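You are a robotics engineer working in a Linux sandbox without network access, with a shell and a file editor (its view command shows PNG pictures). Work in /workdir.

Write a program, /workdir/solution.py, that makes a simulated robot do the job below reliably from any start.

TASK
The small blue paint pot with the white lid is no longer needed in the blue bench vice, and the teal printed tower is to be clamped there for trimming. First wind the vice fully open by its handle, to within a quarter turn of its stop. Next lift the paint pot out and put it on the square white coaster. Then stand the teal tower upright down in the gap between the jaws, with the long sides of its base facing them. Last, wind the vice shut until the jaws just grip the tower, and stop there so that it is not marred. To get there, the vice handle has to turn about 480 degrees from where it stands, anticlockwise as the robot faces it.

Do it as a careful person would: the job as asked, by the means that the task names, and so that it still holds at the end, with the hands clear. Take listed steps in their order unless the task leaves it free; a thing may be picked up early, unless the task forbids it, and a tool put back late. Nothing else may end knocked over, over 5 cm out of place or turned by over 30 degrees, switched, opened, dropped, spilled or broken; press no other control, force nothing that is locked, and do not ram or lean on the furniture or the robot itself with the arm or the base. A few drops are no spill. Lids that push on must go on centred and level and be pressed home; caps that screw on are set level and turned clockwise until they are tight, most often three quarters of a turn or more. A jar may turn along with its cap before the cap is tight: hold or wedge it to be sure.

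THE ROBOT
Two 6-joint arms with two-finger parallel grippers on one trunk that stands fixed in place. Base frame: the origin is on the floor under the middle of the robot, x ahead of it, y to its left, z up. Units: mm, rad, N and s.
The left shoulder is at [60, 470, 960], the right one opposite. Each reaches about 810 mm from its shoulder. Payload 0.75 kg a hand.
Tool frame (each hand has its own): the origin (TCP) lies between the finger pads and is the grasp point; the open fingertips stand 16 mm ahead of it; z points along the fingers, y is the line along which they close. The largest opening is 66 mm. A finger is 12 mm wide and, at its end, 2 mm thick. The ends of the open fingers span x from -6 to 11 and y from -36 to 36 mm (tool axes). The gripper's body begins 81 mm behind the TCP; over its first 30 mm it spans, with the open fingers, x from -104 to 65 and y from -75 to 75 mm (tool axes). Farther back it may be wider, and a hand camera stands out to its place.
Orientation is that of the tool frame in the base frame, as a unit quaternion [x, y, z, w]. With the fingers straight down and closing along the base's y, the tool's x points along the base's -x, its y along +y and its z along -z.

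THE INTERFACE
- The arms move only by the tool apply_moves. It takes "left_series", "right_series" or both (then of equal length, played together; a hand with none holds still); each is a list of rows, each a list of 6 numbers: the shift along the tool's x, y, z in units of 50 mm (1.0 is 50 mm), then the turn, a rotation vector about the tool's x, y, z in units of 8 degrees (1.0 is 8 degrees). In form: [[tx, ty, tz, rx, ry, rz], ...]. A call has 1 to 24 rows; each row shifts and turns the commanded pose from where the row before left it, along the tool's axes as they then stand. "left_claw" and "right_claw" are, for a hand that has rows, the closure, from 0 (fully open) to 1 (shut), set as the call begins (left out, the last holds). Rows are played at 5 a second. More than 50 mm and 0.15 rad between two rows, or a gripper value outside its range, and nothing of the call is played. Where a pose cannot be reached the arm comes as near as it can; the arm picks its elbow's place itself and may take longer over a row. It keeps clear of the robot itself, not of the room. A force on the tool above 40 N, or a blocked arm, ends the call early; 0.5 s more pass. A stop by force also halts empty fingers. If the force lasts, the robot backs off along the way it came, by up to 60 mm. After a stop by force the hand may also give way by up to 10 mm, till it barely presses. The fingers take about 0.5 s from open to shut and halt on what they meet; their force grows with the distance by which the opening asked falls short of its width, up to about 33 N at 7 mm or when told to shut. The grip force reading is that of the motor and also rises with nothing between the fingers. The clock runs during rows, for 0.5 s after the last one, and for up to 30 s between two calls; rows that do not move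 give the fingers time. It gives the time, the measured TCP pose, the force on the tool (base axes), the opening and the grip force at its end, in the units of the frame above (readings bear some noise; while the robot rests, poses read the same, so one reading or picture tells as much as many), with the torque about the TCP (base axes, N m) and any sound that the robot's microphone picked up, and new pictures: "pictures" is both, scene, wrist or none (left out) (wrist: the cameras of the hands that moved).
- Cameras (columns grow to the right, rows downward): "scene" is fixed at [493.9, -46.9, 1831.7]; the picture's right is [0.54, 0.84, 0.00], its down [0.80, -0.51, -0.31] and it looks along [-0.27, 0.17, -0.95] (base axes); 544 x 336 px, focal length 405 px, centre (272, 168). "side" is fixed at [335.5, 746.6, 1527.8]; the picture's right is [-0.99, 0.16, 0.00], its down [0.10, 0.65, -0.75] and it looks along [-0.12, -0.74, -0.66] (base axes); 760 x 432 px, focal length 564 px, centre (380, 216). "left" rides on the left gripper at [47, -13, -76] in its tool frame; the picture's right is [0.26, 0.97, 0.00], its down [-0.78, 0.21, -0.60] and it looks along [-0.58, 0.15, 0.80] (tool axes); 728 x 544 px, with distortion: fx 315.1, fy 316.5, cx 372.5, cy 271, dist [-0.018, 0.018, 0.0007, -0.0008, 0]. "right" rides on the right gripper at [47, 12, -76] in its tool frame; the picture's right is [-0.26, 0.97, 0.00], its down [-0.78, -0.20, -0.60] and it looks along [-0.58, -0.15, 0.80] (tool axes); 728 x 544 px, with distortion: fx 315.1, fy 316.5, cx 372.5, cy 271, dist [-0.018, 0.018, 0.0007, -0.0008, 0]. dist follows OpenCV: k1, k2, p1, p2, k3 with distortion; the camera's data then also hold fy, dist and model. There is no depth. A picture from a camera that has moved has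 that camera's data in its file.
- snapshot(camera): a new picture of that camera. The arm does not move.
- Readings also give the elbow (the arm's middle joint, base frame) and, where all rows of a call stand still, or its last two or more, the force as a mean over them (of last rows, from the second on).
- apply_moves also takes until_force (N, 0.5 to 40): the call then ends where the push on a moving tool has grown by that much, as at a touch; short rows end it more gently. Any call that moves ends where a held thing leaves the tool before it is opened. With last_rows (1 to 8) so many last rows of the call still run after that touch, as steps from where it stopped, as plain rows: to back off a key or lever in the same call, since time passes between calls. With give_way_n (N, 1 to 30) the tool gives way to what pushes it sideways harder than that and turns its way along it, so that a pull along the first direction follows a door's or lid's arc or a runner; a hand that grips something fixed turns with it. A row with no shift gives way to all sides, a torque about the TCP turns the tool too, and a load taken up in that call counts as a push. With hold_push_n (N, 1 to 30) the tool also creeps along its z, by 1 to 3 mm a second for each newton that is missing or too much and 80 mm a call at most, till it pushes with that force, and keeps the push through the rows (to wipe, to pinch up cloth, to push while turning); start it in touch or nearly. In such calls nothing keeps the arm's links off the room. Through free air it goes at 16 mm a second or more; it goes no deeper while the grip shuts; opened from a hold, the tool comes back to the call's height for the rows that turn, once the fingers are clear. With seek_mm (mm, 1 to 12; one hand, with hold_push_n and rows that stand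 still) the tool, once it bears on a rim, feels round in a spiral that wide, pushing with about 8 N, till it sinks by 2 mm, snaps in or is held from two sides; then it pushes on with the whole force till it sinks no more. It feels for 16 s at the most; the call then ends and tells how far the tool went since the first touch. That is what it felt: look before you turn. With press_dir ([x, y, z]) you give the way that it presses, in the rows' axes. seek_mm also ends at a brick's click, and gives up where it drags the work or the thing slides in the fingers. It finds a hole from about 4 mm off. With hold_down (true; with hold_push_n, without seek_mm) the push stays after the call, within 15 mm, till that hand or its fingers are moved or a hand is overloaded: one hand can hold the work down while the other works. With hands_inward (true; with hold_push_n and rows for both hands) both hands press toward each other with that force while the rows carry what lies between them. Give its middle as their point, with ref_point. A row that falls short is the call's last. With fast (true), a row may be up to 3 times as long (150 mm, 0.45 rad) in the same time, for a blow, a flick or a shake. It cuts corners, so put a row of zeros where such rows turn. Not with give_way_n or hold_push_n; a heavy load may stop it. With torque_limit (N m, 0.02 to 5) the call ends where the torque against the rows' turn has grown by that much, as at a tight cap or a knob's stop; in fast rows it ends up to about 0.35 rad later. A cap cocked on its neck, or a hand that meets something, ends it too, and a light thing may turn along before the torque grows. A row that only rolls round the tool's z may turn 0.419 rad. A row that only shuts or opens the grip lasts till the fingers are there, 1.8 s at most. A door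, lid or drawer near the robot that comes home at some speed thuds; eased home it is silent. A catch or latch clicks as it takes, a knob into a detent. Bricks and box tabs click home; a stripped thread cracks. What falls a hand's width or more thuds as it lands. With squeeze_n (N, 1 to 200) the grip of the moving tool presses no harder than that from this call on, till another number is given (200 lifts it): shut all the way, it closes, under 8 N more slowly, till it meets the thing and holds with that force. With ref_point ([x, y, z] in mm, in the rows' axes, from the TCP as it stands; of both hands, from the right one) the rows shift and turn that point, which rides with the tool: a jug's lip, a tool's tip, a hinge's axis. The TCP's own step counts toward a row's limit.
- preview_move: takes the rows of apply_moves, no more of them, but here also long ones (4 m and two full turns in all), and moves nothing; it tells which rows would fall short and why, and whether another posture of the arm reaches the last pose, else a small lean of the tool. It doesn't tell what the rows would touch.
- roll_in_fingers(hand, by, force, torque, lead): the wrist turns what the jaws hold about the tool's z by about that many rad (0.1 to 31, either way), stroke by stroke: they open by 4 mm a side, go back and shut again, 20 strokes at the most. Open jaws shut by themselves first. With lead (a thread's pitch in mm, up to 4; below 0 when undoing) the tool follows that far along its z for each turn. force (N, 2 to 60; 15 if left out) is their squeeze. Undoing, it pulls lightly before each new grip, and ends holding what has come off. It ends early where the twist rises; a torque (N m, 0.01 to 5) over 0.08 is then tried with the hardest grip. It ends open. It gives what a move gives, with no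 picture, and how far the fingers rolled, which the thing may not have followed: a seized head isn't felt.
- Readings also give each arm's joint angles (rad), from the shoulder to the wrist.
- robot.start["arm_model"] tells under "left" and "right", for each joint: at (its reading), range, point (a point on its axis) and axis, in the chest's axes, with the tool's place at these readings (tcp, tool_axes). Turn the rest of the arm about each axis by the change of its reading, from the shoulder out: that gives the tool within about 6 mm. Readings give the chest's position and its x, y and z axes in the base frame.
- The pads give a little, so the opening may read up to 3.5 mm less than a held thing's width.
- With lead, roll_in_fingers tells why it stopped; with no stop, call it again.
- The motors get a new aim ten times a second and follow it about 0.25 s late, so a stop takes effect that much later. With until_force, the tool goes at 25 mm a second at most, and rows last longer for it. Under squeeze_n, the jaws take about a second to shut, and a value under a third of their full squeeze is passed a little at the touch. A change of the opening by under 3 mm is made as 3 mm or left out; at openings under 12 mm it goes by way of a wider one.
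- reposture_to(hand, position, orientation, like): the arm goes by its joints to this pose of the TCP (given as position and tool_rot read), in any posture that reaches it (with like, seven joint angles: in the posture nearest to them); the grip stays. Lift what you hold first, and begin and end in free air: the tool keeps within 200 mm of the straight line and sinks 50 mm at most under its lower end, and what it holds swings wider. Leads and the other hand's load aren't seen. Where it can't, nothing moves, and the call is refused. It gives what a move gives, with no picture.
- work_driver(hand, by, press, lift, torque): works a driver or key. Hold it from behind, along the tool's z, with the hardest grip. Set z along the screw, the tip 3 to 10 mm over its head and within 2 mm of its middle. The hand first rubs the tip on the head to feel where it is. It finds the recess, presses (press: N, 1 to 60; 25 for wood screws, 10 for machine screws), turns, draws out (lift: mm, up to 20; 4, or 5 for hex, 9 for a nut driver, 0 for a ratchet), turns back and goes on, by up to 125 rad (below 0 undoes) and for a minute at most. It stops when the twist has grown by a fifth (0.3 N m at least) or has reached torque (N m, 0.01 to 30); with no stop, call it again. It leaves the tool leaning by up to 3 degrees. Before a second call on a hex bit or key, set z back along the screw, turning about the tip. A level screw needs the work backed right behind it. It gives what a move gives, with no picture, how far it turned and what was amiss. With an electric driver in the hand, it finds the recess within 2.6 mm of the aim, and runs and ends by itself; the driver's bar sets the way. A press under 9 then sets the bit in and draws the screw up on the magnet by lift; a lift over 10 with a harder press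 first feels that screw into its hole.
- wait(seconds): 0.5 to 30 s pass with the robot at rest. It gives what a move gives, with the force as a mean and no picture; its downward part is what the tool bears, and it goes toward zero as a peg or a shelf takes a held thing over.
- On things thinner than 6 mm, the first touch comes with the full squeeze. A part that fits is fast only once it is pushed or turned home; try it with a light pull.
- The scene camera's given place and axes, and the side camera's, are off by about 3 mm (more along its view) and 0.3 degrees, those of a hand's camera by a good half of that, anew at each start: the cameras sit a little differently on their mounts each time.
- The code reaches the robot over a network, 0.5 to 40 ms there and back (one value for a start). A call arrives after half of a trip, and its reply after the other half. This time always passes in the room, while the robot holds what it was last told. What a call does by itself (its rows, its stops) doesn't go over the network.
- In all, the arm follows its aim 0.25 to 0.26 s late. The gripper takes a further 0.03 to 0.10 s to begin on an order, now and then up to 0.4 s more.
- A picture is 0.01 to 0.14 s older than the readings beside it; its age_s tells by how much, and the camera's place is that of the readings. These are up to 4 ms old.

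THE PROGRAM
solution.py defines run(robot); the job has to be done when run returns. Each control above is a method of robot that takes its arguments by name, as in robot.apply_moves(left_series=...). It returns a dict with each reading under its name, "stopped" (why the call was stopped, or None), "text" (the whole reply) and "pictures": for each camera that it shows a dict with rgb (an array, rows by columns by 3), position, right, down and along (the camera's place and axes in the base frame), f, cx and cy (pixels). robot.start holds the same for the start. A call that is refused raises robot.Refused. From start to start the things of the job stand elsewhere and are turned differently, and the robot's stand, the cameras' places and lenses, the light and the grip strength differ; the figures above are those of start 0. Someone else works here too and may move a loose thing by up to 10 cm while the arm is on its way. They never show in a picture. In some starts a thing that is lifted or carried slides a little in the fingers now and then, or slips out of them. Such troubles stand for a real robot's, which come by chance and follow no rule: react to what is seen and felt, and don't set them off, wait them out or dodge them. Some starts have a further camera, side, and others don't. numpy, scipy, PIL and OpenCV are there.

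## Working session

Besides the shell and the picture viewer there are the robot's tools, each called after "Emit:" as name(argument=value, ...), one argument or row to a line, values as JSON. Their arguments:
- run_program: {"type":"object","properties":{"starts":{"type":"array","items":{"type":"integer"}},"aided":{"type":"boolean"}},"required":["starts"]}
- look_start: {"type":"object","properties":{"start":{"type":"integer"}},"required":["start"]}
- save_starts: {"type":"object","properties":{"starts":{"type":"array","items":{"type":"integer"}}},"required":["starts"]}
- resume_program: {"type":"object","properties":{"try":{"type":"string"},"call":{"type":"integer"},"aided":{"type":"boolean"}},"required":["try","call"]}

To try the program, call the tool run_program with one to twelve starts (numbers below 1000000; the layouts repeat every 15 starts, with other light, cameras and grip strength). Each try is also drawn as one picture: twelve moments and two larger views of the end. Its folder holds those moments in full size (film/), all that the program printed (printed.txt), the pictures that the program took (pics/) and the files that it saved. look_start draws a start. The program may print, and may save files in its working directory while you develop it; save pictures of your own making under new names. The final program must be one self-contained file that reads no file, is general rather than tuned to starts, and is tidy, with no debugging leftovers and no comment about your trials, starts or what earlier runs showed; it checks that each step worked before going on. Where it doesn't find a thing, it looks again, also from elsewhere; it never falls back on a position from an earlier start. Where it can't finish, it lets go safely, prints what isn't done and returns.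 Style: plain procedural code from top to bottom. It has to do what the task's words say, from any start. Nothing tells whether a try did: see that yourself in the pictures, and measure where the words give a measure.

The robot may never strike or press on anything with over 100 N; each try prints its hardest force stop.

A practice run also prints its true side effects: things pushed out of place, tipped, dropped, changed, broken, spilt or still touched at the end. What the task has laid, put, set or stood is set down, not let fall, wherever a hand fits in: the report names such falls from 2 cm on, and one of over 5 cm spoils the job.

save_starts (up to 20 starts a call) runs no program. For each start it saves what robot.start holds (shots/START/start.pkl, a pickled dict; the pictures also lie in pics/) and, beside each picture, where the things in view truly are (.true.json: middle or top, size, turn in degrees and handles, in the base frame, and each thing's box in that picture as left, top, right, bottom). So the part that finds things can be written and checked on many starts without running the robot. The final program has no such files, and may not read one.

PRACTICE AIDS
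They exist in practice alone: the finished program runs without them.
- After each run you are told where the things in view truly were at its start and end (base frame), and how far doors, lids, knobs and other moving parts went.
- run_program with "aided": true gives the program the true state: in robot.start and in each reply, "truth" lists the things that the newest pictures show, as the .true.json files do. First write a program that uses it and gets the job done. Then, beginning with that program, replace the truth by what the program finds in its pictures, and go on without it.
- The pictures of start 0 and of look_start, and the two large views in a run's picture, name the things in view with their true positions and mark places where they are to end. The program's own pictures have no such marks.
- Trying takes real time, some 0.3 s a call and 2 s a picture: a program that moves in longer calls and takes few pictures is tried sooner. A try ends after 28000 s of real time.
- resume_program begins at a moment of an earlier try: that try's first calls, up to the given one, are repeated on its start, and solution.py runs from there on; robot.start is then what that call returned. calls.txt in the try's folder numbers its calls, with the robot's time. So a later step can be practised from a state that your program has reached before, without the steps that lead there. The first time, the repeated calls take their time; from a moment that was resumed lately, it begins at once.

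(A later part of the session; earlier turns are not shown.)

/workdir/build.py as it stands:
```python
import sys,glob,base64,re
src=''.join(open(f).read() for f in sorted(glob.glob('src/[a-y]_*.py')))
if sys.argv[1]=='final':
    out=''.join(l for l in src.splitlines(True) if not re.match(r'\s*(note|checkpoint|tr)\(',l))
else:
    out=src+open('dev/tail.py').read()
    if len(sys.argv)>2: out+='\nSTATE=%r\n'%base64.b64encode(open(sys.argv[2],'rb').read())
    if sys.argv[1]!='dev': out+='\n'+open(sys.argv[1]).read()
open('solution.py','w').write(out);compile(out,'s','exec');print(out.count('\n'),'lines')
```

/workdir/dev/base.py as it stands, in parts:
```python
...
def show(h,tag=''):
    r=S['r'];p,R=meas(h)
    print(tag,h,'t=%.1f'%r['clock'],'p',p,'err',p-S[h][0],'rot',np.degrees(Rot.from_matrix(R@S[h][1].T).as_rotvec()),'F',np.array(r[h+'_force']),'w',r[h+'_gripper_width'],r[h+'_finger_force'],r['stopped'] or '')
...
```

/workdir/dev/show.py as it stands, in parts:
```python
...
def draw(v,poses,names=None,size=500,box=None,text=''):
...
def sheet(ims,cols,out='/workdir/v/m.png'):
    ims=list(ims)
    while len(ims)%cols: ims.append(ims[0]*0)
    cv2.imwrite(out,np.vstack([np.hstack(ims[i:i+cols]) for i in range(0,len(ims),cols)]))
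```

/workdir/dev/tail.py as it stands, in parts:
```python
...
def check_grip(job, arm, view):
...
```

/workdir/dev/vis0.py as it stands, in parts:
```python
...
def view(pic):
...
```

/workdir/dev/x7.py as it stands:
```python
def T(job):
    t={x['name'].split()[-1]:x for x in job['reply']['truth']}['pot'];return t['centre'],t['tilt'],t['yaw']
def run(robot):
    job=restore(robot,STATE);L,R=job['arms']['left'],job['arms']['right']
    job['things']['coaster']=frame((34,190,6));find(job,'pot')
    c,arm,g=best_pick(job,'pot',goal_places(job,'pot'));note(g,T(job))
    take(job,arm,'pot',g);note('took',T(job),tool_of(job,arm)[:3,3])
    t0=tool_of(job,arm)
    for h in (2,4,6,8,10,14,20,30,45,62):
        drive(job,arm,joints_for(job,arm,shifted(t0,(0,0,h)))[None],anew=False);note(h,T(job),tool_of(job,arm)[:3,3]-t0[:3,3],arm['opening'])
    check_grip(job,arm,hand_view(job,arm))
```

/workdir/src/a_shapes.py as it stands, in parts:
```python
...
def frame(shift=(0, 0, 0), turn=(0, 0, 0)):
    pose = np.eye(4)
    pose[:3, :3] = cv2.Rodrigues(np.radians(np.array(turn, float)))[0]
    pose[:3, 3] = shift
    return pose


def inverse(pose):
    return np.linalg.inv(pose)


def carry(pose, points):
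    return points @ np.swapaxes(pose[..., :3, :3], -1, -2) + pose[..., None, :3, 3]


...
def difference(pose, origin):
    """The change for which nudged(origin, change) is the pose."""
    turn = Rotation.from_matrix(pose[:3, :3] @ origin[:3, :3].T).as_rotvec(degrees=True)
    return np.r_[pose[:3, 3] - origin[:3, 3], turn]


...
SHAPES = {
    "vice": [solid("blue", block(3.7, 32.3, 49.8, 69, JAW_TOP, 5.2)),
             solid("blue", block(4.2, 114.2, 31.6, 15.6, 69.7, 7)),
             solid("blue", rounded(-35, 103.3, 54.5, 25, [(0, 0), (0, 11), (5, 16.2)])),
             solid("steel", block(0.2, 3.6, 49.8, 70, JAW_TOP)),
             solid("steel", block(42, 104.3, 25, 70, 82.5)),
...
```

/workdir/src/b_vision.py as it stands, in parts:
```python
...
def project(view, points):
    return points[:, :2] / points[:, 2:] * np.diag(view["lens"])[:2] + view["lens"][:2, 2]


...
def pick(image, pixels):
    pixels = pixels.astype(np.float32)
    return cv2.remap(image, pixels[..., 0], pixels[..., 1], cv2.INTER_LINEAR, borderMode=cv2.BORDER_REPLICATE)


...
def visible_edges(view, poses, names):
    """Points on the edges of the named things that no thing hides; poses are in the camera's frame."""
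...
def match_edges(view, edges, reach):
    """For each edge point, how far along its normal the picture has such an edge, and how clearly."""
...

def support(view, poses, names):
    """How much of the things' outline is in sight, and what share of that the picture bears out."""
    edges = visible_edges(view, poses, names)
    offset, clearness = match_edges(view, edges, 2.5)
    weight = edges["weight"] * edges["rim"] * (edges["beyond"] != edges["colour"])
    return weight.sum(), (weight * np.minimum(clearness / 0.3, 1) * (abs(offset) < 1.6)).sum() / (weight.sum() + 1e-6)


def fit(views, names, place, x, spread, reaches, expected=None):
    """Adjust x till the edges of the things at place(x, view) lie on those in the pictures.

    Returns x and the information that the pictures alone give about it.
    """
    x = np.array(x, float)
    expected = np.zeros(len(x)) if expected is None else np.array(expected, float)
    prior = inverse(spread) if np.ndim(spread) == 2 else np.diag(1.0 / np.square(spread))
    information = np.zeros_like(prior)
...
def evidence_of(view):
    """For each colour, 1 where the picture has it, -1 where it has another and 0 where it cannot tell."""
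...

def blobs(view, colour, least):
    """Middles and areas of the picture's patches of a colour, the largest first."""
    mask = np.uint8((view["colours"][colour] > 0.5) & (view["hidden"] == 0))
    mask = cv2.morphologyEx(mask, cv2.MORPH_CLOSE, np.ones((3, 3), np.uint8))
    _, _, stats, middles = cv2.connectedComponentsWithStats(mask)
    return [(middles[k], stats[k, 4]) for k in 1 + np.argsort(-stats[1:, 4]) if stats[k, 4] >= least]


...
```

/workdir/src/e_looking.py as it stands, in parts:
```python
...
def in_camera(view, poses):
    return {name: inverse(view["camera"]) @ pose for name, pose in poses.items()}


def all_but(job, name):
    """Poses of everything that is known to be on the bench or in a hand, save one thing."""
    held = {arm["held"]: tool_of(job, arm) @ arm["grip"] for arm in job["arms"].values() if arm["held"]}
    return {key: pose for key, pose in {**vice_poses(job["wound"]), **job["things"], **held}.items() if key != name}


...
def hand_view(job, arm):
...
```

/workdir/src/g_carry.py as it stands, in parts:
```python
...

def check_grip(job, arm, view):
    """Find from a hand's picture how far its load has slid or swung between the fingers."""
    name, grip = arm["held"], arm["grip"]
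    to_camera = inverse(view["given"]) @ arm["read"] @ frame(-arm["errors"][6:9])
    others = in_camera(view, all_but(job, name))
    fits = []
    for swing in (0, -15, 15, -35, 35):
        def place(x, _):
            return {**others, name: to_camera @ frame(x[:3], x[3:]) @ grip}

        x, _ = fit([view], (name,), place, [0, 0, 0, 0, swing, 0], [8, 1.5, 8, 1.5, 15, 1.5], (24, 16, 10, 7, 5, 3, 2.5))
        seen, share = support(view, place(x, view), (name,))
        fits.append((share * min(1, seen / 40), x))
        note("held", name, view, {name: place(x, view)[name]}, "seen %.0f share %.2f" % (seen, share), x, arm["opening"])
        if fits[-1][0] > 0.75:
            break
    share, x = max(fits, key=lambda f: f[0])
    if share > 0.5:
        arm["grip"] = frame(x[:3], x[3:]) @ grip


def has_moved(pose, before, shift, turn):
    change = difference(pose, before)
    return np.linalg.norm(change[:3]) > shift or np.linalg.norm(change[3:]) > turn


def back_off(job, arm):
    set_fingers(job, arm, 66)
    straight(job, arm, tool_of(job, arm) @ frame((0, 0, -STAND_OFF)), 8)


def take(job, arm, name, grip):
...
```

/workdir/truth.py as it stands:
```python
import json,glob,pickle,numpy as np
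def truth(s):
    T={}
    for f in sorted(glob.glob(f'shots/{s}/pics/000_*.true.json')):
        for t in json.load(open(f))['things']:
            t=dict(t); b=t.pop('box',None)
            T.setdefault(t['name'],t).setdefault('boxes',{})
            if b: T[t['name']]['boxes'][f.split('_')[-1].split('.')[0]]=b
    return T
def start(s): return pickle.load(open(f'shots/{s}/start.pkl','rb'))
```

Emit:
resume_program(
  try="014_start2",
  call=40,
  aided=true,
)

```text
start 2: the program crashed; ended at 81 s after 2 calls; force stops 0; side effects: none; picture: runs/015_start2/film.png
truly, at the start (base frame, mm): vice handle middle [368.0, -74.0, 907.0], turned to 480.0 degrees (shut 0.0, open 2400.0); settled paint pot middle [490.0, -75.0, 994.0], turned -179.0 degrees; blank coaster middle [530.0, 110.0, 863.0], turned 180.0 degrees; stringy test tower middle [530.0, -290.0, 899.0], turned -90.0 degrees; vice jaw middle [469.0, -80.0, 928.0], slid to 8.0 (shut 0.0, open 40.0); tarnished brass gear middle [500.0, -480.0, 867.0], turned 180.0 degrees; rough wood offcut middle [530.0, 350.0, 877.0], turned 180.0 degrees
truly, at the end (base frame, mm): vice handle middle [360.0, -92.0, 912.0], turned to 25.3 degrees (shut 0.0, open 2400.0); settled paint pot middle [489.0, -75.0, 993.0], turned -178.0 degrees; blank coaster middle [530.0, 110.0, 863.0], turned 180.0 degrees; stringy test tower middle [530.0, -290.0, 899.0], turned -90.0 degrees; bench vice jaw gap top [475.0, -80.0, 928.0], turned -90.0 degrees; vice jaw middle [461.0, -80.0, 928.0], slid to 0.4 (shut 0.0, open 40.0); extrusion offcut middle [700.0, -150.0, 870.0], turned 180.0 degrees; wall hook middle [708.0, -280.0, 868.0], turned -106.0 degrees; rough wood offcut middle [530.0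, 350.0, 877.0], turned 180.0 degrees; polishing tumbler power switch middle [648.0, -435.0, 910.0], turned to -0.0 degrees (shut 0.0, open 44.0); tarnished brass gear middle [500.0, -480.0, 867.0], turned 180.0 degrees; pencil middle [690.0, 140.0, 864.0], turned -50.0 degrees; marked wood block middle [500.0, 610.0, 874.0], turned -84.0 degrees
truly, parts that move: vice handle turns from 0 (shut) to 2400 (open) degrees: 480 at the start, 25.3 to 481.4 on the way, 25.3 at the end; vice jaw slides from 0 (shut) to 40 (open) mm: 8 at the start, 0.4 to 8 on the way, 0.4 at the end; drill bench second drawer slides from 0 (shut) to 340 (open) mm: 0 at the start, 0 to 0 on the way, 0 at the end; polishing tumbler power switch turns from 0 (shut) to 44 (open) degrees: -0 at the start, -0 to -0 on the way, -0 at the end; polishing tumbler timer dial turns from 0 (shut) to 120 (open) degrees: 0 at the start, 0 to 0 on the way, 0 at the end; drill bench third drawer slides from 0 (shut) to 340 (open) mm: 0 at the start, 0 to 0 on the way, 0 at the end
Traceback (most recent call last):
  File "solution.py", line 1460, in run
    c,arm,g=best_pick(job,'pot',goal_places(job,'pot'));note(g,T(job))
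                                                        ~~~~^^^^^^^^^^
  File "solution.py", line 1413, in note
    if name == 'job': DEV['job'] = a[0]; return
       ^^^^^^^^^^^^^
ValueError: The truth value of an array with more than one element is ambiguous. Use a.any() or a.all()
```

```bash
cd /workdir && cut -c1-175 runs/015_start2/log.txt
```

```text
  81.0 #0 vice right seen 379 share 0.85 [ 0.1 -0.6 -0.6 -0.2  0.1 -0. ] reach 12
  81.0 #1 pot  seen 137 share 0.86 [-17.2   0.5  -2.5   0.   -2.9  -0. ]
```

```bash
cd /workdir && sed -i "s/note(g,T(job))/note('g',g,T(job))/; s/note(h,T(job)/note('h',h,T(job)/" dev/x7.py && python3 build.py dev/x7.py runs/014_start2/open.pkl
```

```text
1465 lines
```

Emit:
resume_program(
  try="014_start2",
  call=40,
  aided=true,
)

```text
start 2: the program ran to its end; ended at 105 s after 19 calls; force stops 0; side effects: settled paint is still touched; picture: runs/016_start2/film.png
truly, at the start (base frame, mm): vice handle middle [368.0, -74.0, 907.0], turned to 480.0 degrees (shut 0.0, open 2400.0); settled paint pot middle [490.0, -75.0, 994.0], turned -179.0 degrees; blank coaster middle [530.0, 110.0, 863.0], turned 180.0 degrees; stringy test tower middle [530.0, -290.0, 899.0], turned -90.0 degrees; vice jaw middle [469.0, -80.0, 928.0], slid to 8.0 (shut 0.0, open 40.0); tarnished brass gear middle [500.0, -480.0, 867.0], turned 180.0 degrees; rough wood offcut middle [530.0, 350.0, 877.0], turned 180.0 degrees
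truly, at the end (base frame, mm): vice handle middle [360.0, -92.0, 912.0], turned to 25.3 degrees (shut 0.0, open 2400.0); settled paint pot middle [492.0, -78.0, 1052.0], turned -180.0 degrees; blank coaster middle [530.0, 110.0, 863.0], turned 180.0 degrees; stringy test tower middle [530.0, -290.0, 899.0], turned -90.0 degrees; vice jaw middle [461.0, -80.0, 928.0], slid to 0.4 (shut 0.0, open 40.0); extrusion offcut middle [700.0, -150.0, 870.0], turned 180.0 degrees; wall hook middle [708.0, -280.0, 868.0], turned -106.0 degrees; pencil middle [690.0, 140.0, 864.0], turned -50.0 degrees; rough wood offcut middle [530.0, 350.0, 877.0], turned 180.0 degrees; polishing tumbler power switch middle [648.0, -435.0, 910.0], turned to -0.0 degrees (shut 0.0, open 44.0); spring clamp middle [856.0, 19.0, 873.0], turned -160.0 degrees; marked wood block middle [500.0, 610.0, 874.0], turned -84.0 degrees; tarnished brass gear middle [500.0, -480.0, 867.0], turned 180.0 degrees
truly, parts that move: vice handle turns from 0 (shut) to 2400 (open) degrees: 480 at the start, 25.3 to 480 on the way, 25.3 at the end; vice jaw slides from 0 (shut) to 40 (open) mm: 8 at the start, 0.4 to 8 on the way, 0.4 at the end; polishing tumbler power switch turns from 0 (shut) to 44 (open) degrees: -0 at the start, -0 to -0 on the way, -0 at the end; drill bench second drawer slides from 0 (shut) to 340 (open) mm: 0 at the start, 0 to 0 on the way, 0 at the end; drill bench third drawer slides from 0 (shut) to 340 (open) mm: 0 at the start, 0 to 0 on the way, 0 at the end
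```

```bash
cd /workdir && cut -c1-175 runs/016_start2/log.txt
```

```text
  81.0 #0 vice right seen 379 share 0.82 [ 0.  -0.2 -0.3 -0.1  0.1 -0. ] reach 12
  81.0 #1 pot  seen 137 share 0.88 [-17.1   0.5  -2.5  -0.1  -2.7   0.1]
  81.0 g [[  0.3   0.    0.9  -2.8]
 [  0.    1.    0.    0. ]
 [ -0.9   0.    0.3 -11. ]
 [  0.    0.    0.    1. ]] ([489.0, -75.0, 993.0], 69, -178.0)
  88.8 #2 vice right seen 256 share 0.47 [-0.  -0.3  0.8 -0.1 -0.1  0. ] reach 11
  88.8 #3 pot  seen 167 share 0.90 [ 0.2 -1.4  1.5  0.   1.3 -0. ]
  92.0 #4 vice right seen 241 share 0.65 [-0.6 -0.3 -0.2 -0.  -0.  -0.2] reach 15
  92.0 #5 pot  seen 173 share 0.78 [-0.8  0.5 -0.1 -0.   0.1  0. ]
  97.1 gripped pot 36.4 [1.  0.9 1.3 0.2 0.3 0.3]
  97.1 took ([489.0, -75.0, 993.0], 69, -178.0) [-17.3   5.9 132.7]
  98.0 h 2 ([489.0, -75.0, 993.0], 69, -179.0) [-0.2 -0.1  0. ] 36.4
  98.8 h 4 ([489.0, -77.0, 996.0], 69, -179.0) [ 0.7 -1.2  2.8] 36.4
  99.5 h 6 ([490.0, -76.0, 998.0], 69, -179.0) [ 1.  -1.5  4. ] 36.4
 100.2 h 8 ([490.0, -77.0, 998.0], 70, -179.0) [ 1.5 -2.1  3.7] 36.4
 100.9 h 10 ([490.0, -78.0, 998.0], 70, -180.0) [ 1.1 -2.3  3.4] 36.4
 101.6 h 14 ([490.0, -79.0, 1000.0], 70, 179.0) [ 1.1 -3.4  5.4] 36.4
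 102.3 h 20 ([490.0, -78.0, 1003.0], 70, 180.0) [ 0.9 -2.   9.5] 36.4
 103.0 h 30 ([491.0, -77.0, 1015.0], 70, -180.0) [ 1.5 -1.4 21. ] 36.4
 103.7 h 45 ([490.0, -78.0, 1030.0], 70, 180.0) [ 0.6 -2.4 36.1] 36.4
 104.5 h 62 ([491.0, -79.0, 1050.0], 70, 180.0) [ 1.9 -2.5 56.9] 36.4
 105.5 #6 vice right seen 243 share 0.70 [-0.1 -0.7 -0.1 -0.1  0.  -0.1] reach 16
 105.5 #7 held pot seen 137 share 0.53 [-0.7 -0.6 -1.4  0.1  4.9  0.5] 36.4
 105.5 #8 held pot seen 146 share 0.58 [-0.7 -1.  -0.1  0.   0.  -0.3] 36.4
 105.5 #9 held pot seen 130 share 0.51 [-0.5 -0.6 -2.3  0.2  7.2  0.6] 36.4
 105.5 #10 held pot seen 146 share 0.59 [-0.7 -1.  -0.1  0.   0.  -0.3] 36.4
 105.5 #11 held pot seen 136 share 0.51 [-0.6 -0.6 -1.6  0.1  5.4  0.5] 36.4
 105.5    est [ -4.2   2.3 192. ] tilt 70 true [492.0, -78.0, 1052.0] 69 -180.0 [380. -80. 918.]
```

```bash
cd /workdir && cat > dev/h.py <<'EOF'
__name__='x'
exec(open('/workdir/dev/show.py').read())
def note(*a): pass
def load(f):
    d=pickle.load(open(f,'rb'));job=d['job'];arm=job['arms'][d['hand']]
    globals()['call']=lambda *a,**k:job['reply']
    return job,arm,hand_view(job,arm)
EOF
cat dev/show.py | sed -n 7,24p
cat > dev/t13.py <<'EOF'
exec(open('/workdir/dev/h.py').read())
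job,arm,v=load('runs/016_start2/held007.pkl')
to=inverse(v["given"]) @ arm["read"] @ frame(-arm["errors"][6:9])
check_grip(job,arm,v)
im=draw(v,{'pot':to@arm['grip']},size=900)
cv2.imwrite('v/a.png',im[...,::-1] if False else im)
EOF
python3 dev/t13.py
```

```text
def draw(v,poses,names=None,size=500,box=None,text=''):
    e=visible_edges(v,poses,names or list(poses))
    if box is None and len(e['pixel']):
        lo,hi=e['pixel'].min(0),e['pixel'].max(0);c=(lo+hi)/2;w=max(60,int((hi-lo).max()*1.1+16))
    elif box is None: c=np.array(v['rgb'].shape[1::-1])/2;w=v['rgb'].shape[1]
    else: c=np.array(box[:2],float);w=box[2]
    s=size/w
    M=np.array([[s,0,size/2-s*c[0]],[0,s,size/2-s*c[1]]])
    im=(255*(v['rgb']/255.)**.75).astype(np.uint8);im[v['hidden']>0,0]//=2
    im=cv2.warpAffine(im,M,(size,size),flags=cv2.INTER_CUBIC)
    for u,r in zip(e['pixel'],e['rim']):
        cv2.circle(im,tuple(((M[:,:2]@u+M[:,2])*8).astype(int)),8,(255,0,0) if r else (0,255,0),-1,cv2.LINE_AA,3)
    cv2.putText(im,text,(3,14),0,.5,(255,255,0),1)
    return im[...,::-1]
def sheet(ims,cols,out='/workdir/v/m.png'):
    ims=list(ims)
    while len(ims)%cols: ims.append(ims[0]*0)
    cv2.imwrite(out,np.vstack([np.hstack(ims[i:i+cols]) for i in range(0,len(ims),cols)]))
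```

View /workdir/v/a.png

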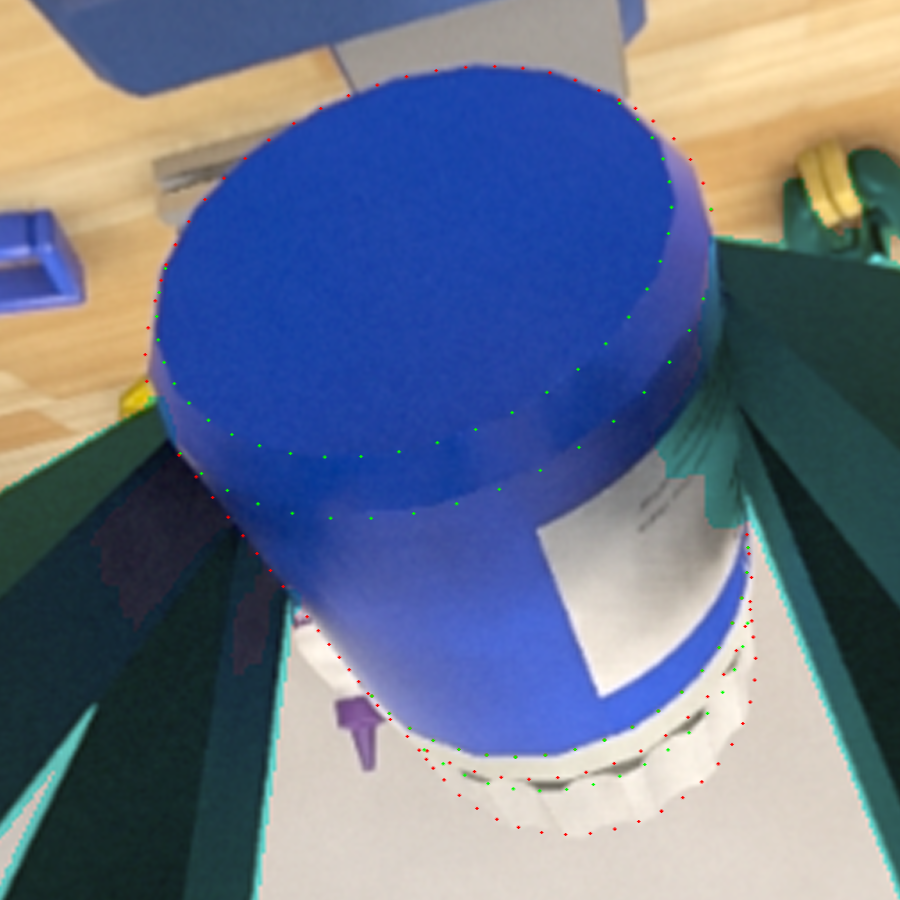

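```bash
cd /workdir && python3 - <<'EOF'
s=open('src/b_vision.py').read()
old=s[s.index('def support('):s.index('def fit(')]
new='''def support(view, poses, names):
    """How much of the things' outline is in sight, and what share of that the picture bears out."""
    edges = visible_edges(view, poses, names)
    if len(edges["at"]) == 0:
        return 0, 0
    offset, clearness = match_edges(view, edges, 3)
    borne_out = np.minimum(clearness / 0.3, 1) * (abs(offset) < np.maximum(1.6, 0.7 * view["lens"][0, 0] / edges["depth"]))
    sides = edges["pixel"][:, None] + np.array([[-4], [4]]) * edges["normal"][:, None]
    white_on_white = (edges["colour"] == "white") & (pick(view["colours"]["white"], sides).min(1) > 0.5)
    weight = edges["weight"] * edges["rim"] * (edges["beyond"] != edges["colour"])
    weight = weight * np.where(white_on_white, np.maximum(borne_out, 0.2), 1)
    return weight.sum(), weight @ borne_out / (weight.sum() + 1e-6)


'''
s=s.replace(old,new)
s=s.replace('''def blobs(view, colour, least):''','''def colour_scores(view, name, poses):
    """For each of a thing's poses before the camera, how much of its own colour it covers, less other colours."""
    evidence = {key: cv2.resize(value, None, fx=0.25, fy=0.25, interpolation=cv2.INTER_AREA)
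                for key, value in evidence_of(view).items()}
    evidence["white"] = np.minimum(evidence["white"], 0.1)
    scores = []
    for pose in poses:
        labels = np.zeros(evidence["white"].shape, np.uint8)
        parts = [carry(pose, part["corners"]) for part in SHAPES[name]]
        for k in np.argsort([-np.linalg.norm(points.mean(0)) for points in parts]):
            outline = (project(view, np.maximum(parts[k], [-np.inf, -np.inf, 10])) - 1.5) * 2
            cv2.fillConvexPoly(labels, cv2.convexHull(outline.astype(np.int32)), int(k) + 1, shift=3)
        scores.append(sum(evidence[part["colour"]][labels == k + 1].sum() for k, part in enumerate(SHAPES[name])))
    return np.array(scores)


def blobs(view, colour, least):''')
open('src/b_vision.py','w').write(s)
s=open('src/g_carry.py').read()
old=s[s.index('def check_grip('):s.index('def has_moved(')]
new='''def check_grip(job, arm, view):
    """Find from a hand's picture how its load has slid or swung between the fingers. Returns whether that is seen."""
    name, grip = arm["held"], arm["grip"]
    to_camera = inverse(view["given"]) @ arm["read"] @ frame(-arm["errors"][6:9])
    others = in_camera(view, all_but(job, name))

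    def place(x, _):
        return {**others, name: to_camera @ frame(x[:3], x[3:]) @ grip}

    def fitted(first):
        x, _ = fit([view], (name,), place, first, [12, 1.5, 12, 2, 30, 2], (16, 10, 7, 5, 3, 2.5))
        seen, share = support(view, place(x, view), (name,))
        return share * min(1, seen / 40), x

    fits = [fitted(np.zeros(6))]
    if fits[0][0] < 0.8:
        slides = range(-16, 17, 4)
        guesses = np.array([(x, 0, z, 0, swing, 0) for x, z, swing in itertools.product(slides, slides, range(-64, 65, 8))])
        scores = colour_scores(view, name, [place(x, view)[name] for x in guesses])
        for _ in range(5):
            first = guesses[scores.argmax()]
            fits.append(fitted(first))
            scores[abs(guesses - first) @ [1, 0, 1, 0, 0.5, 0] < 9] = -np.inf
    share, x = max(fits, key=lambda f: f[0] - np.linalg.norm(f[1]) / 300)
    note("held", name, view, {name: place(x, view)[name]}, "share %.2f" % share, x, arm["opening"], [round(f[0], 2) for f in fits])
    if share > 0.6:
        arm["grip"] = frame(x[:3], x[3:]) @ grip
    return share > 0.6


'''
s=s.replace(old,new)
open('src/g_carry.py','w').write(s)
EOF
ls runs/014_start2/pics | head -60 | grep png | tr '\n' ' '
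cat > dev/t13.py <<'EOF'
exec(open('/workdir/dev/h.py').read())
from PIL import Image
def note(*a):
    if a[0]=='held': globals()['LAST']=a
rng=np.random.default_rng(0)
ims=[]
for pic in [None]+sys.argv[1:]:
    job,arm,v=load('runs/016_start2/held007.pkl')
    if pic:
        job['reply']['pictures']['right']['rgb']=np.array(Image.open(pic))[...,:3];v=hand_view(job,arm)
    g0=arm['grip']
    for k in range(6):
        d=np.zeros(6) if k==0 else rng.uniform(-1,1,6)*[10,0,10,0,25,0]
        arm['grip']=frame(d[:3],d[3:])@g0;t0=time.time()
        ok=check_grip(job,arm,v);print(ok,d,difference(arm['grip'],g0),LAST[4],LAST[-1],'%.1fs'%(time.time()-t0))
        if k==0: ims.append(draw(v,LAST[3],size=450))
sheet(ims,len(ims))
EOF
```

```text
000_left.png 000_right.png 000_scene.png 000_side.png 004_scene.png 005_side.png 008_left.png 010_left.png 015_right.png 018_right.png 020_right.png 023_right.png 051_right.png 056_left.png 060_right.png 063_right.png 065_right.png 073_right.png 077_right.png 080_left.png 087_right.png 089_left.png 096_right.png 098_left.png 104_right.png 107_left.png 113_right.png 115_left.png 121_right.png 124_left.png 
```

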